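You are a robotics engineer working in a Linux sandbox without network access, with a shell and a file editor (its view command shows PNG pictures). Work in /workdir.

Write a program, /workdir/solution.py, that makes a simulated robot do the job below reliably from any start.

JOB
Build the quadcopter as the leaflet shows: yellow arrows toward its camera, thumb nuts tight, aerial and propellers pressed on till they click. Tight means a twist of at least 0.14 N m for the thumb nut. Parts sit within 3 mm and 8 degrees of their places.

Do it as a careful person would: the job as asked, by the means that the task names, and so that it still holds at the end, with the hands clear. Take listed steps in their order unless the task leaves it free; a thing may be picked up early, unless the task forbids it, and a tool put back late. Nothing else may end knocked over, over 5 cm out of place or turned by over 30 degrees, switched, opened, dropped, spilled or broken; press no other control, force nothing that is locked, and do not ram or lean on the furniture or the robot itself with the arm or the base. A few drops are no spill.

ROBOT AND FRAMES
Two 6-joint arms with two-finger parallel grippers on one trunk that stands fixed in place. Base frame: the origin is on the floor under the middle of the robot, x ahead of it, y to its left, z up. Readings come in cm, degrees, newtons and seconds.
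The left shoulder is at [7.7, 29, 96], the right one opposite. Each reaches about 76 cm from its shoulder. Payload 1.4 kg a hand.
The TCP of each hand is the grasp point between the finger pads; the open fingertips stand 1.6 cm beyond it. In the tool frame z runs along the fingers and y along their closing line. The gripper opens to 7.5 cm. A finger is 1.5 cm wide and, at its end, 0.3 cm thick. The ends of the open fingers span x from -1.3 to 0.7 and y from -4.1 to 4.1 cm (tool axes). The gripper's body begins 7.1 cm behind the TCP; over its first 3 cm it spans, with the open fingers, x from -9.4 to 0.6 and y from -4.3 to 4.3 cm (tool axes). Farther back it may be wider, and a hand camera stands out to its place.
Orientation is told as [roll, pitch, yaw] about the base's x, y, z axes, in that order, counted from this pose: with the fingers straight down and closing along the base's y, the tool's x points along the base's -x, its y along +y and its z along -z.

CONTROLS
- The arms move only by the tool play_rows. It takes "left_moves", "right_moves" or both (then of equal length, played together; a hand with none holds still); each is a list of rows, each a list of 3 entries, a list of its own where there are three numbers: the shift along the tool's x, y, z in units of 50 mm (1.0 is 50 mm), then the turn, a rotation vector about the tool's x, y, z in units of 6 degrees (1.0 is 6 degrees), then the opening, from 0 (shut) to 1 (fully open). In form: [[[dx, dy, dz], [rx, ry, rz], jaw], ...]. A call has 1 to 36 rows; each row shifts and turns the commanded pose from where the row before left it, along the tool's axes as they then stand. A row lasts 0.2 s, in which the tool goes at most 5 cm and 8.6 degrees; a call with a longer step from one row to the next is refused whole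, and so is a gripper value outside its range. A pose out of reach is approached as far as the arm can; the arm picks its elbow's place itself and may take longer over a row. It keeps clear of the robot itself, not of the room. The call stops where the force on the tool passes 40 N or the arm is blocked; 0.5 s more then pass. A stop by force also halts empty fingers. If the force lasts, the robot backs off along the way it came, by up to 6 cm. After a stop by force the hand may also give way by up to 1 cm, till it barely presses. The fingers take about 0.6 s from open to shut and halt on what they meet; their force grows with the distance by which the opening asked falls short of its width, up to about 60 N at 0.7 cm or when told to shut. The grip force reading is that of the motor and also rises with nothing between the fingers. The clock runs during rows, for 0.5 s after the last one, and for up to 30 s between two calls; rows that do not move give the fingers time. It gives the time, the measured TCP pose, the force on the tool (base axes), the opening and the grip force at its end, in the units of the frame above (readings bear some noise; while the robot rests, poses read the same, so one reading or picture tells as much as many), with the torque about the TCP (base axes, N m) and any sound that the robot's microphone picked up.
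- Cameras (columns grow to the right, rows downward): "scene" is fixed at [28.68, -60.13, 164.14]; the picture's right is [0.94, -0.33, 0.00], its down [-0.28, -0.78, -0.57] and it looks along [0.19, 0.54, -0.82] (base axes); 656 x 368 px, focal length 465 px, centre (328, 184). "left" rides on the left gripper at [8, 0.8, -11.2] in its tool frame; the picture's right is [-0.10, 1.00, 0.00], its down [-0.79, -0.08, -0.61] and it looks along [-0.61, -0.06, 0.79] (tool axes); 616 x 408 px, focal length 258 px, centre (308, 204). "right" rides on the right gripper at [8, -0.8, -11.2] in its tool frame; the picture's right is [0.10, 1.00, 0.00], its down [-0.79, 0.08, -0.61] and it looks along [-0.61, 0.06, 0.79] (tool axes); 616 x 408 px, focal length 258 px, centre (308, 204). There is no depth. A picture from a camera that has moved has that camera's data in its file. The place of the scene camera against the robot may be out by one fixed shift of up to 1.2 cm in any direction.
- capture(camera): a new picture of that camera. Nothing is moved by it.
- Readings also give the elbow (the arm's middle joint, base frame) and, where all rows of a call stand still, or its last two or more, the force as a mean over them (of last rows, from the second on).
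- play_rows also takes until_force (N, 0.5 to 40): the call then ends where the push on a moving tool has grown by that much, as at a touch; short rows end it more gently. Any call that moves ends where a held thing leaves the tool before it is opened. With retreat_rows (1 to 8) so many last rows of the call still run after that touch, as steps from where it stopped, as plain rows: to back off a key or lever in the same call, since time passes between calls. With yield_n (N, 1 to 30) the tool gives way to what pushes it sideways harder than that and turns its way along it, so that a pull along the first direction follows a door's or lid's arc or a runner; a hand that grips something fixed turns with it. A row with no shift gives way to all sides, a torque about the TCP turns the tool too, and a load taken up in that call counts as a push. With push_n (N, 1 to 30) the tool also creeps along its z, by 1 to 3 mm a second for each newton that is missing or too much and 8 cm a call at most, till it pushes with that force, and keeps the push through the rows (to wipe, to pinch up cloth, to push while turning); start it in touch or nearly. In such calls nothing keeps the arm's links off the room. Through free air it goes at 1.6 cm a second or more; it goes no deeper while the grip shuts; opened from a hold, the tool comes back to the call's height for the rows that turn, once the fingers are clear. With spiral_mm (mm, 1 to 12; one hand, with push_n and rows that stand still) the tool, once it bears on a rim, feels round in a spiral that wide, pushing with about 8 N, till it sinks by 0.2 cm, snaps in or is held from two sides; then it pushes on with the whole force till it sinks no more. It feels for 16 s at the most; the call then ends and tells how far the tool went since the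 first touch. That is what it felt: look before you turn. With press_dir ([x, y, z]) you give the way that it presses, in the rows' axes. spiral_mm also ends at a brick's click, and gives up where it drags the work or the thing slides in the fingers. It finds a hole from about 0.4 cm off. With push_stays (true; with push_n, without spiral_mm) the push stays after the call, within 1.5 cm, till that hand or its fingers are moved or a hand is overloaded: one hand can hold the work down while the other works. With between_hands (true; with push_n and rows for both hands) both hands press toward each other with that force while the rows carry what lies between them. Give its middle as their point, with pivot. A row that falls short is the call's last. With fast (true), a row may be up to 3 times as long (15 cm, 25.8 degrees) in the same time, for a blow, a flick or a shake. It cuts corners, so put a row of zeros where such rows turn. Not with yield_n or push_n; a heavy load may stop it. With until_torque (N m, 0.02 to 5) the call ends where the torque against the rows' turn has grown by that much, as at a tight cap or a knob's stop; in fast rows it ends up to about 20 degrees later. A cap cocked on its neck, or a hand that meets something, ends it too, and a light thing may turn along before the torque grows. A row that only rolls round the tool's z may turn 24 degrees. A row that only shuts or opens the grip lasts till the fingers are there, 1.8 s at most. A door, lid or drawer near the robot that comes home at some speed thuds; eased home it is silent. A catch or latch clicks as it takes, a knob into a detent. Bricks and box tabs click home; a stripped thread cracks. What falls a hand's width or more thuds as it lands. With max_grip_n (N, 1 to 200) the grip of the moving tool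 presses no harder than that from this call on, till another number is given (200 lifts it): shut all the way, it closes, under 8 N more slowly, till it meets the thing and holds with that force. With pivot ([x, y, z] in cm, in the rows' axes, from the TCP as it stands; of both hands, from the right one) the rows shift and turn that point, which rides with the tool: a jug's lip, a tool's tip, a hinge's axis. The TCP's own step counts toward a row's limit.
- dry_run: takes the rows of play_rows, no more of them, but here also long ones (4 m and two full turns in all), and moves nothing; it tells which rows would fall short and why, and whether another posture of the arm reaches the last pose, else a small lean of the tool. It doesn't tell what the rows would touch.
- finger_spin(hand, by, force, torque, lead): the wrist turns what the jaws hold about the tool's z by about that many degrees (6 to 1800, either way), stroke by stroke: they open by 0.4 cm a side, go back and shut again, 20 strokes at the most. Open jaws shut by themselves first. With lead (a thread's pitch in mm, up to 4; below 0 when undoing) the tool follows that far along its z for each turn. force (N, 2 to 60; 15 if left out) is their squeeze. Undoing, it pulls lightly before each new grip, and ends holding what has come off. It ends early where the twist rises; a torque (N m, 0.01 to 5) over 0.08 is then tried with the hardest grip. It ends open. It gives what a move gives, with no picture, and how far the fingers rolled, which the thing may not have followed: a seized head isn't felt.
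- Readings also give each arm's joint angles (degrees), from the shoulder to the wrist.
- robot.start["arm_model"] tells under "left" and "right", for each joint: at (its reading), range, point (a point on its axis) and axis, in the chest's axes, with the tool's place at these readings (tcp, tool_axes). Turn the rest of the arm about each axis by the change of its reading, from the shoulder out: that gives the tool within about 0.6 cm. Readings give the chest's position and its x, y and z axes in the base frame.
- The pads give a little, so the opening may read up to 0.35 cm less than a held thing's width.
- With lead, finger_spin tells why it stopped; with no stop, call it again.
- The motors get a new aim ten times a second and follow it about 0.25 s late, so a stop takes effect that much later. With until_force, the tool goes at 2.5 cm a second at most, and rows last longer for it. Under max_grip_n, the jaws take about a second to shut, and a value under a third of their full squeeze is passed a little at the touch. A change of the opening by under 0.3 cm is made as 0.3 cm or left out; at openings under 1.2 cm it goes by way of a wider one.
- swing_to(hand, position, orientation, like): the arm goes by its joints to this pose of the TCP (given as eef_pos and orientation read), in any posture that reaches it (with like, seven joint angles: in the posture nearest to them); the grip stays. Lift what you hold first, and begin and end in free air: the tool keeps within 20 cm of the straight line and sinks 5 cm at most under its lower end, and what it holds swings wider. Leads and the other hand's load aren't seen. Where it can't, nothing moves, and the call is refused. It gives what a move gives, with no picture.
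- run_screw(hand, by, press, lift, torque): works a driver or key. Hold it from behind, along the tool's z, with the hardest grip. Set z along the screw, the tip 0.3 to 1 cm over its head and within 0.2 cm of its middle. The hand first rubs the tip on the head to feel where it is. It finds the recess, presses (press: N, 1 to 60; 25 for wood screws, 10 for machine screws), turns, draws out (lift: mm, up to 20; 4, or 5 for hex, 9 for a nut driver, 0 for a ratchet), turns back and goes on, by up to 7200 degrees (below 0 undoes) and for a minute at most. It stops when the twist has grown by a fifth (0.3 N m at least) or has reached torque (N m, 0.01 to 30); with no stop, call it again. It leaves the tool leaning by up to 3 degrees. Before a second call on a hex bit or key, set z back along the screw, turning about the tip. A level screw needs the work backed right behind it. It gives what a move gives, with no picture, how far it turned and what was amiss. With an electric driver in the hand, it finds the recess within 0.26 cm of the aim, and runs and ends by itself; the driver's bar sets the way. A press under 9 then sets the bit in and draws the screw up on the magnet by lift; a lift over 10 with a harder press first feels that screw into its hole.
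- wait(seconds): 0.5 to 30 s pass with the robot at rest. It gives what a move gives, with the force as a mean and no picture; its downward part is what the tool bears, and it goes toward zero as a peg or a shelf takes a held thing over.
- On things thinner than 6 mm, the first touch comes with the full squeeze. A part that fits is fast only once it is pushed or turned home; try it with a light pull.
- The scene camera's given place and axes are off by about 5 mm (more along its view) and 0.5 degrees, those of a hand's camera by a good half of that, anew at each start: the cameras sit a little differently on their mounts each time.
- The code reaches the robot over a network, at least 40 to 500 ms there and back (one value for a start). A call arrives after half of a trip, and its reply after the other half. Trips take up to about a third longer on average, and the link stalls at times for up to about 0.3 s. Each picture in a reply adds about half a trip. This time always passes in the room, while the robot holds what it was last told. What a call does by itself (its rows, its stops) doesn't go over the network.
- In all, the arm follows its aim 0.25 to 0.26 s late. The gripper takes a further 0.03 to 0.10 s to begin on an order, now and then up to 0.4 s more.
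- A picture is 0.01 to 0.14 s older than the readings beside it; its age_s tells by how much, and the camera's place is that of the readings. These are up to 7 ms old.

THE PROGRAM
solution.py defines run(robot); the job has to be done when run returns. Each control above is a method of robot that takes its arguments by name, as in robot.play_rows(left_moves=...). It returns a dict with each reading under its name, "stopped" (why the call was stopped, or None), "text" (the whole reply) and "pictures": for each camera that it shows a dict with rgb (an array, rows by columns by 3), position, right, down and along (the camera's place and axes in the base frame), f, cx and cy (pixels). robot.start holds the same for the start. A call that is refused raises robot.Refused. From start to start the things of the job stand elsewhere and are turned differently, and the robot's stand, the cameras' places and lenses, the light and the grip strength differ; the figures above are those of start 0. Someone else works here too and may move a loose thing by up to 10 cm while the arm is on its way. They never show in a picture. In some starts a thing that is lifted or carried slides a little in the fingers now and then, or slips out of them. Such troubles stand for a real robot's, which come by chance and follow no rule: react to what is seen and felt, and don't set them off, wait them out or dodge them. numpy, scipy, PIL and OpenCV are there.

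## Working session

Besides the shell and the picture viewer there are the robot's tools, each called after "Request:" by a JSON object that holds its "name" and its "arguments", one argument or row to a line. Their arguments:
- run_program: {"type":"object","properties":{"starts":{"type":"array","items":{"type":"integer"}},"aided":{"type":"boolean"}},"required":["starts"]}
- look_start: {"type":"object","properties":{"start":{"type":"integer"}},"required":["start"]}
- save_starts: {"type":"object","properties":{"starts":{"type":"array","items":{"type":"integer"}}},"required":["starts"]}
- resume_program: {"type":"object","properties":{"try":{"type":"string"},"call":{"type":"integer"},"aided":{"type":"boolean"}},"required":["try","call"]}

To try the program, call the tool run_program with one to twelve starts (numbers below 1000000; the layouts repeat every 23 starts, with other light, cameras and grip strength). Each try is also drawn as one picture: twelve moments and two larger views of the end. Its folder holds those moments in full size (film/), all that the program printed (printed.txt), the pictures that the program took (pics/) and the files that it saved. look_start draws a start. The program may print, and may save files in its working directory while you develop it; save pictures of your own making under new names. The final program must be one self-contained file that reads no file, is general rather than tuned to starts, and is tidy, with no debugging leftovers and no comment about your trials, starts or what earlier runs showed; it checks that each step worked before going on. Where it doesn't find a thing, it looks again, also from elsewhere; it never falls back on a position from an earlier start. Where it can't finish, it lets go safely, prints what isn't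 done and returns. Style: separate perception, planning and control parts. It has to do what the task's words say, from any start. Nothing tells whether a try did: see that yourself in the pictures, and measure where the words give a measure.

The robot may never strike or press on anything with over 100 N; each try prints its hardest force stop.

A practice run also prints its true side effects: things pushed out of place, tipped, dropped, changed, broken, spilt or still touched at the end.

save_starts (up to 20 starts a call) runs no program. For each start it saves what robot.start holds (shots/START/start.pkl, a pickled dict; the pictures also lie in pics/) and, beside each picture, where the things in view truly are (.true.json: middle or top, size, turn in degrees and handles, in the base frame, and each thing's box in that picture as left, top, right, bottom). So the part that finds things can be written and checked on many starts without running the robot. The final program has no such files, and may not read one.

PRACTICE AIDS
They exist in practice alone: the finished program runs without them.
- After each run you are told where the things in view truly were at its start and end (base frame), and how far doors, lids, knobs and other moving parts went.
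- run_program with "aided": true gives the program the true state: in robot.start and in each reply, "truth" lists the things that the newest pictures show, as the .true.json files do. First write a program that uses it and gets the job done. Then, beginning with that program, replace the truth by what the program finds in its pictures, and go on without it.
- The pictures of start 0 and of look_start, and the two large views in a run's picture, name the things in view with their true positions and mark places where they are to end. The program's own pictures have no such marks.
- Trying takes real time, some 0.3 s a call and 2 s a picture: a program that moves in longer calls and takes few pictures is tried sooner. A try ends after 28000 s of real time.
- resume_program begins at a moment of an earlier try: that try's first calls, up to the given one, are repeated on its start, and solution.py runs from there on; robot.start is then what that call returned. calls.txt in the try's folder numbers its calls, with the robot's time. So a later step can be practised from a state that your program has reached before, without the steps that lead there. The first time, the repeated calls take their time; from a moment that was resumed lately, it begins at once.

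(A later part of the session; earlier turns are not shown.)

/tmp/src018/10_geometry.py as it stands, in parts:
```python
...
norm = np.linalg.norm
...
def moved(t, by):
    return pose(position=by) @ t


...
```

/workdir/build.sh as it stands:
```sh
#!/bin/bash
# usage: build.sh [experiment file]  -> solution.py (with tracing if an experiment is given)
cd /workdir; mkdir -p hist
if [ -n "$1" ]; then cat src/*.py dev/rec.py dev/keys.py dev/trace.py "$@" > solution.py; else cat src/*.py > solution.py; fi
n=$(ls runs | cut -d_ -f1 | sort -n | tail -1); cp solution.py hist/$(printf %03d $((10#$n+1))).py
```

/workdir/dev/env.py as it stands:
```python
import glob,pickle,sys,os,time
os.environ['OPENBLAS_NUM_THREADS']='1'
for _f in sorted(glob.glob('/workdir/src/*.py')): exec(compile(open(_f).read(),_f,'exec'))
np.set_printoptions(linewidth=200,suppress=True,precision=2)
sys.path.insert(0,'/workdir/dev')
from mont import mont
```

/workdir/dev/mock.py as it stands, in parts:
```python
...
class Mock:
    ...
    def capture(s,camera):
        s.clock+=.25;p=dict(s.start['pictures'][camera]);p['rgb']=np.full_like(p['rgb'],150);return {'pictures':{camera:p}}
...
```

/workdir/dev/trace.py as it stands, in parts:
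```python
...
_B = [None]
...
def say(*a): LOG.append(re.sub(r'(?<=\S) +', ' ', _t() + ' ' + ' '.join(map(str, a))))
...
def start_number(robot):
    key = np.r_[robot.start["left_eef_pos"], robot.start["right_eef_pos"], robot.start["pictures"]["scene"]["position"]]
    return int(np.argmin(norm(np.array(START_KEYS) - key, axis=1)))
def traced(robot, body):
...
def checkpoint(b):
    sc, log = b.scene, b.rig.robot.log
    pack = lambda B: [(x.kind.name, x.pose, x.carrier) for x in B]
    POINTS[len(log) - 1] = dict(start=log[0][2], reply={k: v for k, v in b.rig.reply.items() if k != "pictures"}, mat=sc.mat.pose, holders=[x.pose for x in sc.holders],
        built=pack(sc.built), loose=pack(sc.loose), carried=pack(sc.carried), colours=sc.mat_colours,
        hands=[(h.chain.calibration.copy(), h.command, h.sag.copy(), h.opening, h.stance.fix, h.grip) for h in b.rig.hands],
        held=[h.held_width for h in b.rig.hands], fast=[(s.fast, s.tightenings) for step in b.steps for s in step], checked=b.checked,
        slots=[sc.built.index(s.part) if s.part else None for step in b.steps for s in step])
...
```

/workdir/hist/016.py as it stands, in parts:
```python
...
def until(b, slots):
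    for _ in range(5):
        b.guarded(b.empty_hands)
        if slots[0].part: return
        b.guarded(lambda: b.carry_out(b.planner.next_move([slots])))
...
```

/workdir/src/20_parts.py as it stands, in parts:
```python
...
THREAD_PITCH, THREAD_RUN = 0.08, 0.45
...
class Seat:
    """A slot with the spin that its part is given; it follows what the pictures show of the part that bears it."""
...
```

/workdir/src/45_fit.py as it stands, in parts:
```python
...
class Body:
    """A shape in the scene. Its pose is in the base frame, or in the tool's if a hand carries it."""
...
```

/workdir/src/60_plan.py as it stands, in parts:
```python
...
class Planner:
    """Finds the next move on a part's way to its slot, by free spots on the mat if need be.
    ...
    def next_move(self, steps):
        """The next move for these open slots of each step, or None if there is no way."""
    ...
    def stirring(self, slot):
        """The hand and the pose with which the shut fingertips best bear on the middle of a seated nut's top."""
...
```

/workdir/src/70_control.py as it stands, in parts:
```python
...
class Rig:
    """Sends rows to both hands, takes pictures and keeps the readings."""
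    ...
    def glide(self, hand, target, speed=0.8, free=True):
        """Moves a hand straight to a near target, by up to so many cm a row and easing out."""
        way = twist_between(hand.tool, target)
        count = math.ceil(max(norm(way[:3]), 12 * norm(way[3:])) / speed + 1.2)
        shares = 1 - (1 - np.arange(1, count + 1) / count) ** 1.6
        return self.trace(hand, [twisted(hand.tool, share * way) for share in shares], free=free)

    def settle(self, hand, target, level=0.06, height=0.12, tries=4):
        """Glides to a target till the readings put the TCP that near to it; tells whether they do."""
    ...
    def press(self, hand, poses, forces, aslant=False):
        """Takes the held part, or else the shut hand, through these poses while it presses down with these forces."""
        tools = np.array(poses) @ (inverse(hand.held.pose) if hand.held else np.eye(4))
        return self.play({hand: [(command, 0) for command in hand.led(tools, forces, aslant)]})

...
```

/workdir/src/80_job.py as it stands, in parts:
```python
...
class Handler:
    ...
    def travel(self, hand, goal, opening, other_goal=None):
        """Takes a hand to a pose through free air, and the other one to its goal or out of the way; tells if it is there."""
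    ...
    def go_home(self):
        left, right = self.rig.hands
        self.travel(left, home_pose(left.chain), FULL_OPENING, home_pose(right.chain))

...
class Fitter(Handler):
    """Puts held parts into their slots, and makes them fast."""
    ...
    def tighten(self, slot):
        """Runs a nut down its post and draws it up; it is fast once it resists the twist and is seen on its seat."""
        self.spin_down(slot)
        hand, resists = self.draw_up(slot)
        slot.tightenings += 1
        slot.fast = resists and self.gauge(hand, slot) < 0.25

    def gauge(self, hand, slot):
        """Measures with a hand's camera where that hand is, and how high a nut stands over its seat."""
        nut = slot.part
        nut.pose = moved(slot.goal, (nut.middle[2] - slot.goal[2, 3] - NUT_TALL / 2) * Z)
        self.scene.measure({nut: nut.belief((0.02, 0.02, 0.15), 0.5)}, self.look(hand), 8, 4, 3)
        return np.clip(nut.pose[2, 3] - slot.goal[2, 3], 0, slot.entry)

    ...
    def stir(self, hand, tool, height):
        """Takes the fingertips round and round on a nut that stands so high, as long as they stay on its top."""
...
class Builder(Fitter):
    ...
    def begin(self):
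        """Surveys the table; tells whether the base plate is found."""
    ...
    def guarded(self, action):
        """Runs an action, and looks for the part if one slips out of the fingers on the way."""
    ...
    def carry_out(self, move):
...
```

```bash
cd /workdir && cat > dev/x_nut.py <<'E'
VARIANTS = [(f, r, n) for n in (12, 9) for r in (0.62, 0.78) for f in (2.0, 3.5, 5.0)]
_fixed = Planner.fixed_relief
GHOSTS = []
Planner.fixed_relief = lambda s, ghosts=(), without=None: _fixed(s, [*ghosts, *GHOSTS], without)
SLOT = [None]
def spy(b, h, what):
    b.rig.robot.capture(camera=h.side)
    say("TRUTH", what, [(x["yaw"], x["foot_top_z"][0]) for x in b.rig.robot.log[-1][2].get("truth", []) if "nut" in x["name"] and norm(x["centre"] - SLOT[0].part.middle) < 2.5],
        [(x["centre"], x["yaw"]) for x in b.rig.robot.log[-1][2].get("truth", []) if "frame" in x["name"] or "base" in x["name"]][:1])
def _stir(s, hand, tool, height):
    rig, rounds = s.rig, 6
    turns = np.arange(rounds * s.STIRRING_ROWS + 1) / s.STIRRING_ROWS
    circle = s.STIRRING_RADIUS * np.c_[np.cos(2 * np.pi * turns), -np.sin(2 * np.pi * turns)]
    tools = moved(tool, np.c_[circle, np.maximum(height - THREAD_PITCH * turns, 0)])
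    rig.settle(hand, moved(tools[0], 0.35 * Z), 0.1, 0.2, 2)
    rig.press(hand, moved(tools[0], np.array([0.15, 0, 0])[:, None] * Z), [0, 1, 2])
    spy(s, hand, "before")
    for piece in np.split(tools[1:], rounds // 3):
        stopped = rig.press(hand, piece, s.STIRRING_FORCE)
        spy(s, hand, "stirred")
        if stopped or hand.tool[2, 3] < piece[-1, 2, 3] - 0.4:
            break
    rig.glide(hand, moved(hand.tool, Z), free=False)
Fitter.stir = _stir
def _spin(s, slot):
    side, tool = s.planner.stirring(slot)
    hand, rig = s.rig.hand(side), s.rig
    if not s.travel(hand, moved(tool, s.HOVER * Z), 0): return
    rig.glide(hand, moved(tool, 1.4 * Z))
    s.stir(hand, tool, s.gauge(hand, slot))
    slot.part.pose = moved(slot.goal, 0.1 * Z)
    rig.glide(hand, moved(tool, 1.4 * Z)); s.gauge(hand, slot)
    rig.glide(hand, moved(tool, s.HOVER * Z))
Fitter.spin_down = _spin
_src = Rig.trace
COUNT = [0]
def _few(s, h, route, *a, **k):
    r = _src(s, h, route, *a, **k)
    if "until_torque" in k:
        COUNT[0] += 1
        if COUNT[0] in (1, 4): spy(_B[0], h, "stroke")
        if COUNT[0] == 4: return "enough"
    return r
Rig.trace = _few
def run(robot):
    n = start_number(robot)
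    def body(b):
        b.begin(); checkpoint(b)
        GHOSTS.extend(Body(s.kind.shape, s.goal) for step in b.steps[1:4] for s in step)
        for k, slot in enumerate([b.steps[4][i] for i in (3, 2, 0, 1)]):
            Fitter.STIRRING_FORCE, Fitter.STIRRING_RADIUS, Fitter.STIRRING_ROWS = v = VARIANTS[(n + 5 * k) % 12]
            until(b, [slot]); SLOT[0] = slot; COUNT[0] = 0
            say("VARIANT", v, slot.name, bool(slot.part))
            if slot.part: b.guarded(lambda: b.tighten(slot))
        b.go_home()
    traced(robot, body)
E
./build.sh dev/x_nut.py; cat dev/mock.py | head -60; cat /tmp/m2.py; grep -o '"name": "[^"]*"' -h shots/0/pics/*scene*.true.json | sort | uniq -c | head -20
```

```text
# a kinematic stand-in: the survey is replayed from the log, later pictures are blank
exec(open('/workdir/dev/env.py').read());exec(open('/workdir/dev/data.py').read())
for f in ('rec','keys','trace'): exec(open(f'/workdir/dev/{f}.py').read())
class Mock:
    class Refused(Exception): pass
    def __init__(s,n):
        s.start=pickle.load(open(f'/workdir/shots/{n}/start.pkl','rb'));s.ch={k:Chain(s.start,k) for k in SIDES}
        s.T={k:read_pose(s.start,k) for k in SIDES};s.w={k:7.5 for k in SIDES};s.clock=0;s.grip=1;s.n=0;s.worst=[]
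    def play_rows(s,**kw):
        d={'stopped':None,'text':'','heard':'snap'};s.n=s.n+1 if 'until_torque' in kw else s.n if s.n<19 else 0
        for k in SIDES:
            rows=kw.get(k+'_moves',[])
            for r in rows:
                assert norm(r[0])<=1.0001 and norm(r[1])*6<=8.6 and 0<=r[2]<=1,r
                s.T[k]=s.T[k]@nudge(np.r_[np.array(r[0])*5,np.array(r[1])*rad(6)]);s.w[k]=r[2]*7.5 if r[2] else s.grip
                room=s.ch[k].room(s.T[k])
                if room<-0.5: s.worst.append((k,round(s.clock),round(float(room),1)))
            n=len(rows) if rows else locals().get('n',0)
            j=np.degrees(s.ch[k].joints_for(s.T[k]))
            d.update({k+'_eef_pos':s.T[k][:3,3].tolist(),k+'_orientation':Rotation.from_matrix(s.T[k][:3,:3]@FINGERS_DOWN).as_euler('xyz',degrees=True).tolist(),
                k+'_joint angles':np.insert(j,2,0).tolist(),k+'_width':s.w[k],k+'_ft_force':[0,0,0],k+'_moment':[0,0,0.3*(s.n>16)],k+'_gripper_force':0})
        s.clock+=0.2*n+0.7;d['clock']=s.clock;return d
    def swing_to(s,**kw): return s.play_rows()
    def capture(s,camera):
        s.clock+=.25;p=dict(s.start['pictures'][camera]);p['rgb']=np.full_like(p['rgb'],150);return {'pictures':{camera:p}}
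def mocked(n):
    m=Mock(n);b=_B[0]=Builder(Recorder(m));ch,V,sc=load_scene(n);sc.carried=[];sc.mat_colours={}
    for h in b.rig.hands: h.chain.calibration=ch[h.side].calibration;h.stance.refresh()
    sc.chains=[h.chain for h in b.rig.hands]
    sc.built[0].pose=shift(*sc.built[0].pose[:3,3])@turn(Z,heading(sc.built[0].pose[:3,0]))
    b.scene=sc;b.planner=Planner(sc);b.steps=leaflet_steps(sc.built[0])
    return m,b
agreement=lambda *a:0.5
_take=Handler.take
def _mock_take(s,h,mv):
    s.rig.robot._r.grip=mv.width-.1;return _take(s,h,mv)
Builder.take=_mock_take
def _holds(s,at):
    if s.part: s.part.pose=s.goal
    return s.part is not None
Slot.holds=_holds
Hand.learn=lambda *a:None
Hand.FRICTION=Hand.FRICTION*1e-3
_K=[1.0]
Chain.lead=(lambda f: lambda *a,**k: _K[0]*f(*a,**k))(Chain.lead)
def _stiff(f):
    def g(*a):
        _K[0]=1e-3
        try: return f(*a)
        finally: _K[0]=1.0
    return g
Fitter.lower=_stiff(Fitter.lower)
Fitter.holds_fast=(lambda f: lambda *a: f(*a) or True)(Fitter.holds_fast)
# runs the built solution.py against the replayed survey + kinematic mock, as a smoke test
import sys,pickle,glob,os
os.environ['OPENBLAS_NUM_THREADS']='1'
os.chdir('/tmp');exec(open('/workdir/solution.py').read());exec(open('/workdir/dev/data.py').read())
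src=open('/workdir/dev/mock.py').read();exec(src[src.index('class Mock'):src.index('def mocked')])
n=int(sys.argv[1]);m=Mock(n)
def _begin(b):
    ch,V,sc=load_scene(n)
    for h in b.rig.hands: h.chain.calibration=ch[h.side].calibration;h.stance.refresh()
    sc.chains=[h.chain for h in b.rig.hands];sc.built[0].pose=shift(*sc.built[0].pose[:3,3])@turn(Z,heading(sc.built[0].pose[:3,0]))
    b.scene=sc;b.planner=Planner(sc);b.steps=leaflet_steps(sc.built[0]);sc.carried=[];sc.mat_colours={};b.go_home();return True
Builder.begin=_begin
exec(src[src.index('agreement=lambda'):])
run(m);print('\n'.join(l for l in LOG if len(sys.argv)>2 or 'MOVE' in l or 'Trace' in l or 'False' in l));print(m.clock,m.worst)
      1 "name": "controller deck"
      4 "name": "motor arm"
      1 "name": "power board"
      1 "name": "propeller"
      1 "name": "satellite aerial"
      4 "name": "spacer"
      4 "name": "thumb nut"
```

```bash
cd /workdir && sed -i "s/d={'stopped':None,'text':'','heard':'snap'};/d={'stopped':'torque' if 'until_torque' in kw and s.n%5>2 else None,'text':'','heard':'snap'};/" dev/mock.py && time python3 /tmp/m2.py 3 v 2>&1 | grep -v "glide\|measure\|travel" | tail -40 | cut -c1-170
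```

```text
Traceback (most recent call last):
  File "<string>", line 3000, in traced
  File "<string>", line 3108, in body
NameError: name 'until' is not defined. Did you mean: 'unit'?

Traceback (most recent call last):
  File "<string>", line 3000, in traced
  File "<string>", line 3108, in body
NameError: name 'until' is not defined. Did you mean: 'unit'?

2.5 []
real	0m1.474s
user	0m1.314s
sys	0m0.112s
```

```bash
cd /workdir && cat >> dev/trace.py <<'E'
def until(b, slots):
    for _ in range(5):
        b.guarded(b.empty_hands)
        if slots[0].part: return
        b.guarded(lambda: b.carry_out(b.planner.next_move([slots])))
E
./build.sh dev/x_nut.py; time python3 /tmp/m2.py 3 v 2>&1 | grep -v "glide\|measure\|travel" | tail -40 | cut -c1-170
```

```text
2149.4 #1803 press 5 3 part [-10.7 -5.6 -14.4 -1.3 2.6 0. ] F [0 0 0] 
2150.7 #1804 press 3 0 part [-0. -0. -0. -0. -0. 0.] F [0 0 0] 
2154.0 #1808 press 5 3 part [-10.7 -5.6 -14.4 -1.3 2.6 0. ] F [0 0 0] 
2155.3 #1809 press 3 0 part [-0. -0. -0. -0. -0. 0.] F [0 0 0] 
2158.1 #1811 press 5 3 part [-10.7 -5.6 -14.4 -1.3 2.6 0. ] F [0 0 0] 
2159.4 #1812 press 3 0 part [-0. -0. -0. -0. -0. 0.] F [0 0 0] 
2162.2 #1814 press 5 3 part [-10.7 -5.6 -14.3 -1.3 2.6 0. ] F [0 0 0] 
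2163.5 #1815 press 3 0 part [-0. -0. -0. -0. -0. 0.] F [0 0 0] 
2166.3 #1817 press 5 3 part [-10.7 -5.6 -14.4 -1.3 2.6 0. ] F [0 0 0] 
2167.6 #1818 press 3 0 part [-0. -0. -0. -0. -0. 0.] F [0 0 0] 
2170.9 #1822 press 5 3 part [-10.7 -5.6 -14.4 -1.3 2.6 0. ] F [0 0 0] 
2172.2 #1823 press 3 0 part [-0. -0. -0. -0. -0. 0.] F [0 0 0] 
2175.0 #1825 press 5 3 part [-10.7 -5.7 -14.4 -1.3 2.6 0. ] F [0 0 0] 
2176.3 #1826 press 3 0 part [-0. -0. -0. -0. -0. 0.] F [0 0 0] 
2179.1 #1828 press 5 3 part [-10.7 -5.6 -14.3 -1.3 2.6 0. ] F [0 0 0] 
2180.4 #1829 press 3 0 part [-0. -0. -0. -0. -0. 0.] F [0 0 0] 
2183.2 #1831 press 5 3 part [-10.7 -5.6 -14.4 -1.3 2.6 0. ] F [0 0 0] 
2184.5 #1832 press 3 0 part [-0. -0. -0. -0. -0. 0.] F [0 0 0] 
2184.5 #1832 engaged False
2194.1 #1842 press 5 3 part [-10.7 -5.6 -14.4 -1.3 2.6 0. ] F [0 0 0] 
2195.4 #1843 press 3 0 part [-0. -0. -0. -0. -0. 0.] F [0 0 0] 
2198.7 #1847 press 5 3 part [-10.7 -5.6 -14.4 -1.3 2.6 0. ] F [0 0 0] 
2200.0 #1848 press 3 0 part [-0. -0. -0. -0. -0. 0.] F [0 0 0] 
2202.8 #1850 press 5 3 part [-10.7 -5.6 -14.4 -1.3 2.6 0. ] F [0 0 0] 
2204.1 #1851 press 3 0 part [-0. -0. -0. -0. -0. 0.] F [0 0 0] 
2206.9 #1853 press 5 3 part [-10.7 -5.6 -14.3 -1.3 2.6 0. ] F [0 0 0] 
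2208.2 #1854 press 3 0 part [-0. -0. -0. -0. -0. 0.] F [0 0 0] 
2211.0 #1856 press 5 3 part [-10.7 -5.6 -14.4 -1.3 2.6 0. ] F [0 0 0] 
2212.3 #1857 press 3 0 part [-0. -0. -0. -0. -0. 0.] F [0 0 0] 
2215.6 #1861 press 5 3 part [-10.7 -5.6 -14.4 -1.3 2.6 0. ] F [0 0 0] 
2216.9 #1862 press 3 0 part [-0. -0. -0. -0. -0. 0.] F [0 0 0] 
2219.7 #1864 press 5 3 part [-10.7 -5.7 -14.4 -1.3 2.6 0. ] F [0 0 0] 
2221.0 #1865 press 3 0 part [-0. -0. -0. -0. -0. 0.] F [0 0 0] 
2223.8 #1867 press 5 3 part [-10.7 -5.6 -14.3 -1.3 2.6 0. ] F [0 0 0] 
2225.1 #1868 press 3 0 part [-0. -0. -0. -0. -0. 0.] F [0 0 0] 
2227.9 #1870 press 5 3 part [-10.7 -5.6 -14.4 -1.3 2.6 0. ] F [0 0 0] 
2229.2 #1871 press 3 0 part [-0. -0. -0. -0. -0. 0.] F [0 0 0] 
2229.2 #1871 engaged False
2231.4 #1873 VARIANT (2.0, 0.62, 9) front right thumb nut False
2236.2999999999884 []
real	1m5.245s
user	1m4.224s
sys	0m1.010s
```

```bash
cd /workdir && cat >> dev/mock.py <<'E'
Seat.aside_of=lambda s,at:0
E
time python3 /tmp/m2.py 3 v 2>&1 | grep -v "glide\|measure\|travel" | tail -32 | cut -c1-170
```

```text
 218.6 #166 GAUGE 0.10
 218.6 #166 TIGHT front left thumb nut True [0. 0. 1. 0. 0. 0.]
 218.6 #166 MOVE thumb nut left (43.1,-5.9,77.0) L29 b-22 -> (51.4,-4.2,82.6) L30 b-30 front right thumb nut cost 1.9
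 222.7 #168 refit thumb nut 0.50 [0. 0. 0. 0. 0. 0.]
 229.2 #174 taken True w 2.00/2.10 [ 0.3 0. 0.9 0. -0. 0. ]
 237.5 #182 press 5 3 part [-11.9 9.2 -18.3 2.2 2.9 0. ] F [0 0 0] 
 239.4 #183 press 6 3 part [-0.2 0.1 -0.1 0. 0. -0. ] F [0 0 0] 
 241.1 #184 press 5 0 part [-0.2 0.1 -0.1 0. 0. -0. ] F [0 0 0] 
 242.2 #185 press 2 0 part [-0.2 0.1 -0.1 0. 0. -0. ] F [0 0 0] 
 242.2 #185 fast False
 242.2 #185 engaged True
 242.2 #185 lowered True [ -0.3 0.2 -11.4 0. 0. -24. ]
 245.7 #190 IN PLACE front right thumb nut [0. 0. 0. 0. 0. 0.] 0.50
 245.7 #190 FITTED front right thumb nut False
 245.7 #190 VARIANT (2.0, 0.62, 9) front right thumb nut True
 245.7 #190 STIR right (51.8,-4.7,83.4) L30 b30 room 7.7
 251.6 #193 GAUGE 0.00
 254.4 #195 press 3 2 part [ -7.2 -4. -10.4 -1. 1.9 -0. ] F [0 0 0] 
 254.4 #196 TRUTH before [] []
 260.8 #197 press 27 2 part [ -7.2 -4. -10.4 -1. 1.9 -0. ] F [0 0 0] 
 260.8 #198 TRUTH stirred [] []
 263.8 #201 GAUGE 0.10
 265.6 #202 TURN left (51.4,-4.2,82.5) L35 b-27 (51.7,-4.0,82.5) L35 b-60 room [5.77 5.07]
 270.8 #205 GAUGE 0.10
 276.9 #210 stroke 0.00 w 2.00 start 0.00 [-0.2 0.1 -0.1 0. 0. -0. ] 
 276.9 #211 TRUTH stroke [] []
 281.5 #214 stroke 0.00 w 2.00 start 0.00 [-0.2 0.1 -0.1 0. 0. -0. ] 
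 285.8 #217 stroke 0.00 w 2.00 start 0.00 [-0.2 0.1 -0.1 0. 0. -0. ] 
 290.1 #220 stroke 0.00 w 2.00 start 0.00 [-0.2 0.1 -0.1 0. 0. -0. ] torque
 290.1 #221 TRUTH stroke [] []
 293.1 #223 TIGHT front right thumb nut False [0. 0. 1. 0. 0. 0.]
296.8 []
real	0m12.277s
user	0m12.075s
sys	0m0.204s
```

Request:
{"name": "run_program", "arguments": {
  "starts": [35,36,37,38,39,40,41,42,43,44,45,46],
  "aided": true
}}

```text
start 35: the program ran to its end; ended at 822 s after 610 calls; force stops 0; side effects: none; picture: runs/019_start35/film.png
truly, at the start (base frame, cm): motor arm middle [48.3, 38.5, 77.0], turned -87.0 degrees; motor arm middle [72.1, 35.2, 76.6], turned -166.0 degrees; motor arm middle [48.3, 18.1, 77.0], turned -16.0 degrees; motor arm middle [55.0, 42.3, 77.7], turned -90.0 degrees; power board middle [67.0, 3.9, 75.8], turned -49.0 degrees; spacer middle [66.6, 44.8, 76.1], turned 9.0 degrees; spacer middle [44.0, 11.4, 76.1], turned -161.0 degrees; spacer middle [48.1, -2.6, 76.1], turned -27.0 degrees; spacer middle [52.7, -3.6, 76.1], turned 158.0 degrees; controller deck middle [70.3, -10.7, 76.9], turned -95.0 degrees; thumb nut middle [36.7, 10.6, 75.6], turned -143.0 degrees; thumb nut middle [44.9, -25.3, 75.6], turned 101.0 degrees; thumb nut middle [37.3, 6.4, 75.6], turned -110.0 degrees; thumb nut middle [36.9, -17.2, 75.6], turned 89.0 degrees; satellite aerial middle [71.9, 18.2, 76.2], turned 18.0 degrees; propeller middle [39.5, -29.0, 76.6], turned -90.0 degrees
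truly, at the end (base frame, cm): motor arm middle [48.3, 38.5, 77.0], turned -87.0 degrees; motor arm middle [72.1, 35.2, 76.6], turned -166.0 degrees; motor arm middle [48.3, 21.0, 76.3], turned -3.0 degrees; motor arm middle [55.0, 42.3, 77.7], turned -90.0 degrees; power board middle [67.0, 3.9, 75.8], turned -49.0 degrees; spacer middle [66.6, 44.8, 76.1], turned 9.0 degrees; spacer middle [44.0, 11.4, 76.1], turned -158.0 degrees; spacer middle [48.1, -2.6, 76.1], turned -27.0 degrees; spacer middle [52.7, -3.6, 76.1], turned 158.0 degrees; controller deck middle [70.4, -10.8, 76.9], turned -92.0 degrees; thumb nut middle [38.6, 2.8, 81.6], turned -134.0 degrees; thumb nut middle [44.3, 0.8, 81.6], turned -135.0 degrees; thumb nut middle [40.6, 8.5, 81.6], turned -78.0 degrees; thumb nut middle [46.3, 6.5, 81.5], turned 133.0 degrees; satellite aerial middle [72.0, 18.2, 76.2], turned 18.0 degrees; propeller middle [39.5, -29.0, 76.6], turned -90.0 degrees

start 36: the program ran to its end; ended at 910 s after 663 calls; force stops 0; side effects: none; picture: runs/019_start36/film.png
truly, at the start (base frame, cm): motor arm middle [37.0, 33.0, 76.7], turned -97.0 degrees; motor arm middle [72.6, 9.5, 77.0], turned -86.0 degrees; motor arm middle [41.9, 16.6, 77.0], turned 96.0 degrees; motor arm middle [58.3, 26.1, 77.0], turned 128.0 degrees; power board middle [67.7, -28.6, 76.6], turned 27.0 degrees; spacer middle [47.7, 8.9, 76.1], turned -58.0 degrees; spacer middle [50.4, 11.9, 76.1], turned 23.0 degrees; spacer middle [43.5, -1.2, 76.1], turned -132.0 degrees; spacer middle [52.4, 3.8, 76.1], turned -122.0 degrees; controller deck middle [69.9, -43.8, 77.2], turned 95.0 degrees; thumb nut middle [39.5, -36.8, 75.6], turned 24.0 degrees; thumb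 nut middle [39.4, -6.0, 75.6], turned 25.0 degrees; thumb nut middle [41.4, -41.6, 75.6], turned 133.0 degrees; thumb nut middle [58.3, -20.9, 75.6], turned 137.0 degrees; satellite aerial middle [68.7, -2.4, 76.2], turned 65.0 degrees; propeller middle [41.6, -20.1, 75.8], turned -77.0 degrees
truly, at the end (base frame, cm): motor arm middle [37.0, 33.0, 76.7], turned -97.0 degrees; motor arm middle [72.6, 9.5, 77.0], turned -86.0 degrees; motor arm middle [41.9, 16.6, 77.0], turned 96.0 degrees; motor arm middle [58.3, 26.2, 77.0], turned 128.0 degrees; power board middle [67.7, -28.5, 76.6], turned 28.0 degrees; spacer middle [47.7, 8.9, 76.1], turned -58.0 degrees; spacer middle [50.4, 11.9, 76.1], turned 23.0 degrees; spacer middle [53.6, 5.1, 75.7], turned -42.0 degrees; controller deck middle [70.0, -43.8, 77.2], turned 95.0 degrees; thumb nut middle [44.8, -5.7, 81.5], turned 95.0 degrees; thumb nut middle [48.1, -0.7, 81.6], turned 29.0 degrees; thumb nut middle [41.4, -41.4, 75.6], turned 130.0 degrees; thumb nut middle [43.1, 2.6, 81.6], turned 39.0 degrees; satellite aerial middle [68.6, -2.4, 76.2], turned 65.0 degrees; propeller middle [41.6, -20.1, 75.8], turned -77.0 degrees; propeller middle [50.3, -20.4, 75.8], turned -101.0 degrees

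start 37: the program ran to its end; ended at 446 s after 306 calls; force stops 0; side effects: none; picture: runs/019_start37/film.png
truly, at the start (base frame, cm): motor arm middle [48.0, 37.3, 77.7], turned -90.0 degrees; motor arm middle [64.9, 28.2, 77.0], turned 174.0 degrees; motor arm middle [41.0, 37.3, 77.7], turned -90.0 degrees; motor arm middle [55.0, 37.3, 77.7], turned -90.0 degrees; power board middle [61.2, -21.6, 76.5], turned -169.0 degrees; spacer middle [48.3, 11.5, 76.1], turned 48.0 degrees; spacer middle [47.0, 19.9, 76.1], turned 135.0 degrees; spacer middle [41.8, 27.2, 76.1], turned -117.0 degrees; spacer middle [52.2, 18.9, 76.1], turned -137.0 degrees; controller deck middle [68.7, -34.4, 77.2], turned 95.0 degrees; thumb nut middle [41.2, -17.2, 75.6], turned -34.0 degrees; thumb nut middle [44.0, 3.6, 75.6], turned 168.0 degrees; thumb nut middle [57.2, 9.8, 75.6], turned 65.0 degrees; thumb nut middle [43.5, -4.3, 75.6], turned -54.0 degrees; satellite aerial middle [63.9, 15.4, 76.2], turned 87.0 degrees; propeller middle [40.3, -29.3, 75.8], turned 110.0 degrees
truly, at the end (base frame, cm): motor arm middle [48.0, 37.3, 77.7], turned -90.0 degrees; motor arm middle [64.9, 28.2, 77.0], turned 174.0 degrees; motor arm middle [41.0, 37.3, 77.7], turned -90.0 degrees; motor arm middle [55.0, 37.3, 77.7], turned -90.0 degrees; power board middle [61.2, -21.6, 76.5], turned -170.0 degrees; spacer middle [48.3, 11.5, 76.1], turned 48.0 degrees; spacer middle [47.0, 19.9, 76.1], turned 135.0 degrees; spacer middle [41.8, 27.2, 76.1], turned -117.0 degrees; spacer middle [52.2, 18.9, 76.1], turned -137.0 degrees; controller deck middle [68.7, -34.4, 77.2], turned 95.0 degrees; thumb nut middle [52.5, 5.1, 81.5], turned -111.0 degrees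; thumb nut middle [52.4, -0.9, 81.5], turned 46.0 degrees; thumb nut middle [58.4, -1.0, 81.6], turned -47.0 degrees; thumb nut middle [58.5, 5.0, 81.6], turned -86.0 degrees; satellite aerial middle [63.9, 15.4, 76.2], turned 87.0 degrees; propeller middle [40.3, -29.3, 75.8], turned 110.0 degrees

start 38: the program ran to its end; ended at 866 s after 577 calls; force stops 0; side effects: none; picture: runs/019_start38/film.png
truly, at the start (base frame, cm): motor arm middle [46.3, 49.0, 77.7], turned -90.0 degrees; motor arm middle [67.2, 43.8, 77.0], turned -63.0 degrees; motor arm middle [41.0, 47.3, 77.7], turned -90.0 degrees; motor arm middle [57.8, 47.4, 77.7], turned -78.0 degrees; power board middle [66.3, -4.2, 75.8], turned 87.0 degrees; spacer middle [35.6, 36.2, 76.1], turned -170.0 degrees; spacer middle [49.2, 20.7, 76.1], turned 75.0 degrees; spacer middle [47.7, 27.7, 76.1], turned -81.0 degrees; spacer middle [37.2, 22.6, 76.1], turned -153.0 degrees; controller deck middle [68.0, -19.4, 77.0], turned -171.0 degrees; thumb nut middle [57.5, -11.4, 75.9], turned -30.0 degrees; thumb nut middle [35.7, 15.6, 75.6], turned 106.0 degrees; thumb nut middle [42.1, 17.6, 75.6], turned 120.0 degrees; thumb nut middle [37.2, 6.2, 75.6], turned -86.0 degrees; satellite aerial middle [66.6, 25.1, 76.2], turned 26.0 degrees; propeller middle [43.4, -17.3, 75.8], turned -84.0 degrees
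truly, at the end (base frame, cm): motor arm middle [46.3, 49.0, 77.7], turned -90.0 degrees; motor arm middle [67.2, 43.8, 77.0], turned -63.0 degrees; motor arm middle [41.0, 47.3, 77.7], turned -90.0 degrees; motor arm middle [57.8, 47.4, 77.7], turned -78.0 degrees; power board middle [66.3, -4.2, 75.8], turned 87.0 degrees; spacer middle [35.6, 36.2, 76.1], turned -170.0 degrees; spacer middle [49.2, 20.7, 76.1], turned 75.0 degrees; spacer middle [47.7, 27.7, 76.1], turned -81.0 degrees; spacer middle [37.2, 22.6, 76.1], turned -153.0 degrees; controller deck middle [68.0, -19.4, 77.0], turned -172.0 degrees; thumb nut middle [44.6, 14.2, 81.3], turned 138.0 degrees; thumb nut middle [44.1, 8.2, 81.4], turned -149.0 degrees; thumb nut middle [50.5, 13.8, 82.5], turned -128.0 degrees; thumb nut middle [50.0, 7.8, 82.5], turned 53.0 degrees; satellite aerial middle [66.6, 25.1, 76.2], turned 26.0 degrees; propeller middle [43.4, -17.3, 75.8], turned -84.0 degrees

start 39: the program ran to its end; ended at 765 s after 473 calls; force stops 0; side effects: none; picture: runs/019_start39/film.png
truly, at the start (base frame, cm): motor arm middle [48.0, 47.3, 77.7], turned -90.0 degrees; motor arm middle [64.5, 43.6, 77.0], turned -61.0 degrees; motor arm middle [41.0, 47.3, 77.7], turned -90.0 degrees; motor arm middle [54.9, 41.7, 77.0], turned -89.0 degrees; power board middle [69.2, -4.2, 75.8], turned 161.0 degrees; spacer middle [44.1, 37.8, 76.1], turned -34.0 degrees; spacer middle [43.0, 19.9, 76.1], turned -151.0 degrees; spacer middle [47.0, 27.0, 76.1], turned -5.0 degrees; spacer middle [39.6, 27.2, 76.1], turned 143.0 degrees; controller deck middle [75.5, -19.1, 76.2], turned -37.0 degrees; thumb nut middle [55.5, -8.4, 75.6], turned 142.0 degrees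; thumb nut middle [39.8, -3.8, 75.6], turned 163.0 degrees; thumb nut middle [54.2, 4.6, 75.6], turned -139.0 degrees; thumb nut middle [61.9, -25.4, 76.1], turned -143.0 degrees; satellite aerial middle [59.4, 26.1, 76.2], turned -106.0 degrees; propeller middle [39.5, -24.0, 76.6], turned -90.0 degrees
truly, at the end (base frame, cm): motor arm middle [48.0, 47.3, 77.7], turned -90.0 degrees; motor arm middle [64.5, 43.6, 77.0], turned -61.0 degrees; motor arm middle [41.0, 47.3, 77.7], turned -90.0 degrees; motor arm middle [54.9, 41.7, 77.0], turned -89.0 degrees; power board middle [69.2, -4.2, 75.8], turned 161.0 degrees; spacer middle [44.1, 37.8, 76.1], turned -34.0 degrees; spacer middle [43.0, 19.9, 76.1], turned -151.0 degrees; spacer middle [47.0, 27.0, 76.1], turned -5.0 degrees; spacer middle [39.6, 27.2, 76.1], turned 143.0 degrees; controller deck middle [75.6, -19.1, 76.2], turned -37.0 degrees; thumb nut middle [58.5, 15.0, 81.6], turned 81.0 degrees; thumb nut middle [58.4, 9.0, 81.6], turned 21.0 degrees; thumb nut middle [52.4, 9.1, 81.5], turned 11.0 degrees; thumb nut middle [52.5, 15.1, 81.5], turned -175.0 degrees; satellite aerial middle [59.4, 26.1, 76.2], turned -106.0 degrees; propeller middle [39.5, -24.0, 76.6], turned -90.0 degrees

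start 40: the program ran to its end; ended at 420 s after 286 calls; force stops 0; side effects: none; picture: runs/019_start40/film.png
truly, at the start (base frame, cm): motor arm middle [48.0, 47.3, 77.7], turned -90.0 degrees; motor arm middle [67.9, 29.5, 77.0], turned -137.0 degrees; motor arm middle [41.0, 47.3, 77.7], turned -90.0 degrees; motor arm middle [55.0, 47.3, 77.7], turned -90.0 degrees; power board middle [63.5, -2.4, 75.8], turned 146.0 degrees; spacer middle [35.6, 16.4, 76.1], turned 85.0 degrees; spacer middle [57.8, 32.3, 76.1], turned 12.0 degrees; spacer middle [50.3, 28.9, 76.1], turned 144.0 degrees; spacer middle [38.8, 8.8, 76.1], turned -170.0 degrees; controller deck middle [75.4, -22.5, 76.3], turned -48.0 degrees; thumb nut middle [38.8, 21.7, 75.6], turned -72.0 degrees; thumb nut middle [37.1, 4.8, 75.6], turned 34.0 degrees; thumb nut middle [52.8, 3.6, 75.6], turned -124.0 degrees; thumb nut middle [35.6, -8.3, 75.6], turned -44.0 degrees; satellite aerial middle [68.5, 12.8, 76.2], turned -19.0 degrees; propeller middle [42.9, -2.3, 75.8], turned -179.0 degrees
truly, at the end (base frame, cm): motor arm middle [48.0, 47.3, 77.7], turned -90.0 degrees; motor arm middle [67.9, 29.5, 77.0], turned -137.0 degrees; motor arm middle [41.0, 47.3, 77.7], turned -90.0 degrees; motor arm middle [55.0, 47.3, 77.7], turned -90.0 degrees; power board middle [63.5, -2.4, 75.8], turned 146.0 degrees; spacer middle [35.6, 16.4, 76.1], turned 85.0 degrees; spacer middle [57.8, 32.3, 76.1], turned 12.0 degrees; spacer middle [50.3, 28.9, 76.1], turned 144.0 degrees; spacer middle [38.8, 8.8, 76.1], turned -170.0 degrees; controller deck middle [75.4, -22.5, 76.3], turned -48.0 degrees; thumb nut middle [58.5, 15.0, 81.6], turned 14.0 degrees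; thumb nut middle [52.4, 9.1, 81.5], turned 49.0 degrees; thumb nut middle [52.5, 15.1, 81.5], turned 98.0 degrees; satellite aerial middle [68.5, 12.8, 76.2], turned -19.0 degrees; propeller middle [42.9, -2.3, 75.8], turned -179.0 degrees; propeller middle [50.5, -24.0, 76.6], turned -90.0 degrees

start 41: the program ran to its end; ended at 423 s after 290 calls; force stops 0; side effects: none; picture: runs/019_start41/film.png
truly, at the start (base frame, cm): motor arm middle [49.2, 37.9, 77.7], turned -78.0 degrees; motor arm middle [67.6, 25.9, 77.0], turned 8.0 degrees; motor arm middle [41.0, 32.3, 77.7], turned -90.0 degrees; motor arm middle [55.0, 32.3, 77.7], turned -90.0 degrees; power board middle [67.2, 6.9, 75.8], turned 61.0 degrees; spacer middle [51.3, 4.9, 76.1], turned -143.0 degrees; spacer middle [54.4, 8.0, 76.1], turned 141.0 degrees; spacer middle [55.6, 14.8, 76.1], turned 15.0 degrees; spacer middle [43.8, 0.8, 76.1], turned 115.0 degrees; controller deck middle [70.2, -32.9, 77.1], turned 25.0 degrees; thumb nut middle [49.2, -22.8, 75.6], turned -100.0 degrees; thumb nut middle [48.6, -19.3, 75.6], turned -89.0 degrees; thumb nut middle [37.3, -16.4, 75.6], turned -80.0 degrees; thumb nut middle [38.1, -36.0, 75.6], turned 60.0 degrees; satellite aerial middle [61.4, 16.8, 77.0], turned -91.0 degrees; propeller middle [43.6, -11.7, 75.8], turned -79.0 degrees
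truly, at the end (base frame, cm): motor arm middle [49.2, 37.9, 77.7], turned -78.0 degrees; motor arm middle [41.0, 32.3, 77.7], turned -90.0 degrees; motor arm middle [55.0, 32.3, 77.7], turned -90.0 degrees; power board middle [67.2, 6.9, 75.8], turned 61.0 degrees; spacer middle [51.3, 4.9, 76.1], turned -143.0 degrees; spacer middle [54.4, 8.0, 76.1], turned 141.0 degrees; spacer middle [55.6, 14.8, 76.1], turned 15.0 degrees; spacer middle [43.8, 0.8, 76.1], turned 115.0 degrees; controller deck middle [70.2, -32.9, 77.1], turned 25.0 degrees; thumb nut middle [52.5, -5.9, 81.5], turned -116.0 degrees; thumb nut middle [58.5, -5.9, 81.6], turned -172.0 degrees; thumb nut middle [58.5, 0.1, 81.6], turned 131.0 degrees; thumb nut middle [52.5, 0.1, 81.5], turned -87.0 degrees; satellite aerial middle [61.4, 16.8, 77.0], turned -90.0 degrees; propeller middle [43.6, -11.7, 75.8], turned -79.0 degrees; propeller middle [55.0, -17.8, 75.8], turned 85.0 degrees

start 42: the program ran to its end; ended at 2603 s after 1811 calls; force stops 0; side effects: quad nut2 is still touched; picture: runs/019_start42/film.png
truly, at the start (base frame, cm): motor arm middle [46.8, 25.4, 77.0], turned -58.0 degrees; motor arm middle [65.9, 41.2, 77.0], turned -142.0 degrees; motor arm middle [43.6, 38.9, 77.0], turned -9.0 degrees; motor arm middle [55.0, 47.3, 77.7], turned -90.0 degrees; power board middle [64.8, -3.7, 76.3], turned -137.0 degrees; spacer middle [45.5, -0.9, 76.1], turned -55.0 degrees; spacer middle [44.9, 43.7, 76.1], turned -136.0 degrees; spacer middle [37.4, 6.1, 76.1], turned 115.0 degrees; spacer middle [42.2, 13.4, 76.1], turned 2.0 degrees; controller deck middle [67.5, -16.7, 77.2], turned 25.0 degrees; thumb nut middle [36.2, 15.4, 75.6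], turned 174.0 degrees; thumb nut middle [53.5, 0.2, 75.6], turned -44.0 degrees; thumb nut middle [52.0, -26.2, 75.6], turned 156.0 degrees; thumb nut middle [35.7, -12.9, 75.6], turned -110.0 degrees; satellite aerial middle [60.2, 25.9, 76.2], turned 16.0 degrees; propeller middle [39.5, -24.0, 76.6], turned -90.0 degrees
truly, at the end (base frame, cm): motor arm middle [46.8, 25.4, 77.0], turned -58.0 degrees; motor arm middle [65.9, 41.2, 77.0], turned -142.0 degrees; motor arm middle [43.6, 38.9, 77.0], turned -9.0 degrees; motor arm middle [55.0, 47.3, 77.7], turned -90.0 degrees; power board middle [64.8, -3.7, 76.3], turned -137.0 degrees; spacer middle [45.5, -4.9, 75.7], turned -119.0 degrees; spacer middle [44.9, 43.7, 76.1], turned -136.0 degrees; spacer middle [36.8, 4.5, 75.7], turned 160.0 degrees; spacer middle [42.2, 13.4, 76.1], turned 2.0 degrees; controller deck middle [67.5, -16.7, 77.2], turned 25.0 degrees; thumb nut middle [48.3, 8.9, 75.6], turned 8.0 degrees; thumb nut middle [44.3, 18.3, 75.6], turned 1.0 degrees; thumb nut middle [52.5, 15.0, 82.1], turned -87.0 degrees; thumb nut middle [51.9, -2.4, 77.3], turned -152.0 degrees; satellite aerial middle [60.1, 25.9, 76.2], turned 16.0 degrees; propeller middle [39.5, -24.0, 76.6], turned -90.0 degrees
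e "solution.py", line 3049, in _late
    if getattr(s, "reply", {}).get("clock", 0) > LIMIT[0]: raise _Late()
                                                           ^^^^^^^^^^^^^
<run_path>._Late

start 43: the program ran to its end; ended at 457 s after 295 calls; force stops 0; side effects: none; picture: runs/019_start43/film.png
truly, at the start (base frame, cm): motor arm middle [38.5, 23.2, 77.0], turned 100.0 degrees; motor arm middle [68.9, 34.2, 77.0], turned -141.0 degrees; motor arm middle [38.9, 41.3, 77.0], turned -69.0 degrees; motor arm middle [55.0, 42.3, 77.7], turned -90.0 degrees; power board middle [67.8, -2.6, 75.8], turned 148.0 degrees; spacer middle [43.1, 13.2, 76.1], turned 138.0 degrees; spacer middle [41.2, 1.8, 76.1], turned -113.0 degrees; spacer middle [46.9, 15.5, 76.1], turned -75.0 degrees; spacer middle [54.1, 13.2, 76.1], turned 52.0 degrees; controller deck middle [72.5, -25.0, 76.7], turned -142.0 degrees; thumb nut middle [55.4, -6.7, 75.6], turned 89.0 degrees; thumb nut middle [41.2, -7.9, 75.6], turned 8.0 degrees; thumb nut middle [36.8, -8.6, 75.6], turned -129.0 degrees; thumb nut middle [41.1, -2.1, 75.6], turned -122.0 degrees; satellite aerial middle [67.7, 24.6, 76.2], turned 168.0 degrees; propeller middle [39.5, -29.0, 76.6], turned -90.0 degrees
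truly, at the end (base frame, cm): motor arm middle [38.5, 23.2, 77.0], turned 100.0 degrees; motor arm middle [68.9, 34.2, 77.0], turned -141.0 degrees; motor arm middle [38.9, 41.3, 77.0], turned -69.0 degrees; motor arm middle [55.0, 42.3, 77.7], turned -90.0 degrees; power board middle [67.8, -2.6, 75.8], turned 148.0 degrees; spacer middle [43.1, 13.2, 76.1], turned 138.0 degrees; spacer middle [41.2, 1.8, 76.1], turned -113.0 degrees; spacer middle [46.9, 15.5, 76.1], turned -75.0 degrees; spacer middle [54.1, 13.2, 76.1], turned 52.0 degrees; controller deck middle [72.5, -25.0, 76.7], turned -142.0 degrees; thumb nut middle [58.5, 10.0, 81.6], turned 21.0 degrees; thumb nut middle [52.4, 4.1, 81.5], turned -78.0 degrees; thumb nut middle [52.5, 10.1, 81.5], turned 156.0 degrees; thumb nut middle [58.4, 4.0, 81.6], turned 163.0 degrees; satellite aerial middle [67.7, 24.6, 76.2], turned 168.0 degrees; propeller middle [39.5, -29.0, 76.6], turned -90.0 degrees

start 44: the program ran to its end; ended at 456 s after 287 calls; force stops 0; side effects: none; picture: runs/019_start44/film.png
truly, at the start (base frame, cm): motor arm middle [53.0, 27.3, 77.7], turned -90.0 degrees; motor arm middle [71.6, 23.4, 77.0], turned -133.0 degrees; motor arm middle [46.0, 27.3, 77.7], turned -90.0 degrees; motor arm middle [61.7, 10.3, 77.5], turned -80.0 degrees; power board middle [67.1, -32.5, 76.6], turned -178.0 degrees; spacer middle [50.0, 10.9, 75.6], turned 177.0 degrees; spacer middle [48.8, 8.3, 76.1], turned -23.0 degrees; spacer middle [47.2, -10.7, 76.1], turned -134.0 degrees; spacer middle [45.6, 3.2, 76.1], turned 138.0 degrees; controller deck middle [71.9, -21.3, 76.4], turned 78.0 degrees; thumb nut middle [41.0, -27.8, 75.6], turned -128.0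 degrees; thumb nut middle [63.1, -20.3, 75.6], turned 19.0 degrees; thumb nut middle [44.6, -14.2, 75.6], turned -177.0 degrees; thumb nut middle [50.4, -46.3, 75.6], turned 44.0 degrees; satellite aerial middle [75.2, -5.7, 76.2], turned 146.0 degrees; propeller middle [58.1, -22.1, 75.8], turned 101.0 degrees
truly, at the end (base frame, cm): motor arm middle [71.6, 23.4, 77.0], turned -133.0 degrees; motor arm middle [46.0, 27.3, 77.7], turned -90.0 degrees; motor arm middle [61.7, 10.3, 77.5], turned -80.0 degrees; power board middle [67.0, -32.5, 76.6], turned -179.0 degrees; spacer middle [50.0, 10.9, 75.6], turned 177.0 degrees; spacer middle [48.8, 8.3, 76.1], turned -23.0 degrees; spacer middle [47.2, -10.7, 76.1], turned -133.0 degrees; spacer middle [45.6, 3.2, 76.1], turned 138.0 degrees; controller deck middle [71.9, -21.3, 76.4], turned 78.0 degrees; thumb nut middle [63.5, -11.0, 81.6], turned -110.0 degrees; thumb nut middle [57.5, -11.0, 81.5], turned -85.0 degrees; thumb nut middle [63.5, -5.0, 81.6], turned 86.0 degrees; thumb nut middle [57.5, -5.0, 81.5], turned -151.0 degrees; satellite aerial middle [75.2, -5.7, 76.2], turned 146.0 degrees; propeller middle [58.1, -22.1, 75.8], turned 101.0 degrees; propeller middle [55.5, -44.0, 76.6], turned -90.0 degrees

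start 45: the program ran to its end; ended at 540 s after 323 calls; force stops 0; side effects: none; picture: runs/019_start45/film.png
truly, at the start (base frame, cm): motor arm middle [48.0, 37.3, 77.7], turned -90.0 degrees; motor arm middle [66.6, 25.6, 77.0], turned -27.0 degrees; motor arm middle [41.0, 37.3, 77.7], turned -90.0 degrees; motor arm middle [55.0, 37.3, 77.7], turned -90.0 degrees; power board middle [66.0, -9.2, 75.8], turned 55.0 degrees; spacer middle [40.0, 14.6, 76.1], turned -129.0 degrees; spacer middle [46.5, 18.9, 76.1], turned 159.0 degrees; spacer middle [34.8, 25.6, 75.1], turned 79.0 degrees; spacer middle [37.0, 33.2, 76.1], turned -122.0 degrees; controller deck middle [65.3, -28.6, 77.2], turned 25.0 degrees; thumb nut middle [45.3, 2.0, 75.6], turned 101.0 degrees; thumb nut middle [53.5, -11.5, 75.6], turned -109.0 degrees; thumb nut middle [52.6, -7.3, 75.6], turned 85.0 degrees; thumb nut middle [43.1, -4.1, 75.6], turned 35.0 degrees; satellite aerial middle [66.9, 8.4, 76.2], turned -8.0 degrees; propeller middle [41.4, -12.7, 75.8], turned 46.0 degrees
truly, at the end (base frame, cm): motor arm middle [48.0, 37.3, 77.7], turned -90.0 degrees; motor arm middle [41.0, 37.3, 77.7], turned -90.0 degrees; motor arm middle [55.0, 37.3, 77.7], turned -90.0 degrees; power board middle [66.0, -9.2, 75.8], turned 55.0 degrees; spacer middle [40.0, 14.6, 76.1], turned -129.0 degrees; spacer middle [46.5, 18.9, 76.1], turned 159.0 degrees; spacer middle [34.8, 25.6, 75.1], turned 79.0 degrees; spacer middle [37.0, 33.2, 76.1], turned -122.0 degrees; controller deck middle [65.3, -28.6, 77.2], turned 25.0 degrees; thumb nut middle [58.5, -1.0, 81.6], turned -98.0 degrees; thumb nut middle [52.5, 5.1, 81.5], turned 102.0 degrees;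 thumb nut middle [52.5, -0.9, 81.5], turned 10.0 degrees; thumb nut middle [58.5, 5.0, 81.6], turned -58.0 degrees; satellite aerial middle [66.9, 8.4, 76.2], turned -8.0 degrees; propeller middle [41.4, -12.7, 75.8], turned 46.0 degrees; propeller middle [48.9, -36.8, 75.8], turned -57.0 degrees

start 46: the program ran to its end; ended at 569 s after 383 calls; force stops 0; side effects: none; picture: runs/019_start46/film.png
truly, at the start (base frame, cm): motor arm middle [48.0, 33.5, 77.0], turned -91.0 degrees; motor arm middle [62.0, 37.3, 77.7], turned -90.0 degrees; motor arm middle [39.0, 37.4, 77.0], turned -64.0 degrees; motor arm middle [54.9, 39.8, 77.7], turned -78.0 degrees; power board middle [68.4, 5.5, 75.8], turned 100.0 degrees; spacer middle [36.3, 25.7, 76.1], turned 101.0 degrees; spacer middle [41.9, 6.9, 76.1], turned 84.0 degrees; spacer middle [43.7, 16.2, 76.1], turned 64.0 degrees; spacer middle [45.4, -0.4, 76.1], turned -176.0 degrees; controller deck middle [61.5, -9.7, 76.4], turned 146.0 degrees; thumb nut middle [37.4, 5.8, 75.6], turned 120.0 degrees; thumb nut middle [50.1, -5.2, 75.6], turned 96.0 degrees; thumb nut middle [51.5, -9.6, 75.6], turned -127.0 degrees; thumb nut middle [43.9, -35.8, 75.6], turned 36.0 degrees; satellite aerial middle [57.2, 23.5, 76.2], turned 139.0 degrees; propeller middle [37.7, -27.3, 75.8], turned -61.0 degrees
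truly, at the end (base frame, cm): motor arm middle [48.0, 33.5, 77.0], turned -91.0 degrees; motor arm middle [62.0, 37.3, 77.7], turned -90.0 degrees; motor arm middle [39.0, 37.4, 77.0], turned -64.0 degrees; motor arm middle [54.9, 39.8, 77.7], turned -78.0 degrees; power board middle [68.4, 5.5, 75.8], turned 100.0 degrees; spacer middle [36.3, 25.7, 76.1], turned 101.0 degrees; spacer middle [41.9, 6.9, 76.1], turned 84.0 degrees; spacer middle [43.7, 16.2, 76.1], turned 64.0 degrees; spacer middle [45.4, -0.4, 76.1], turned -176.0 degrees; controller deck middle [61.5, -9.7, 76.4], turned 146.0 degrees; thumb nut middle [56.3, -2.5, 82.5], turned -7.0 degrees; thumb nut middle [50.7, -0.5, 82.4], turned -128.0 degrees; thumb nut middle [58.4, 3.1, 82.5], turned -168.0 degrees; thumb nut middle [52.7, 5.2, 82.5], turned -162.0 degrees; satellite aerial middle [57.2, 23.5, 76.2], turned 141.0 degrees; propeller middle [37.7, -27.3, 75.8], turned -61.0 degrees
```

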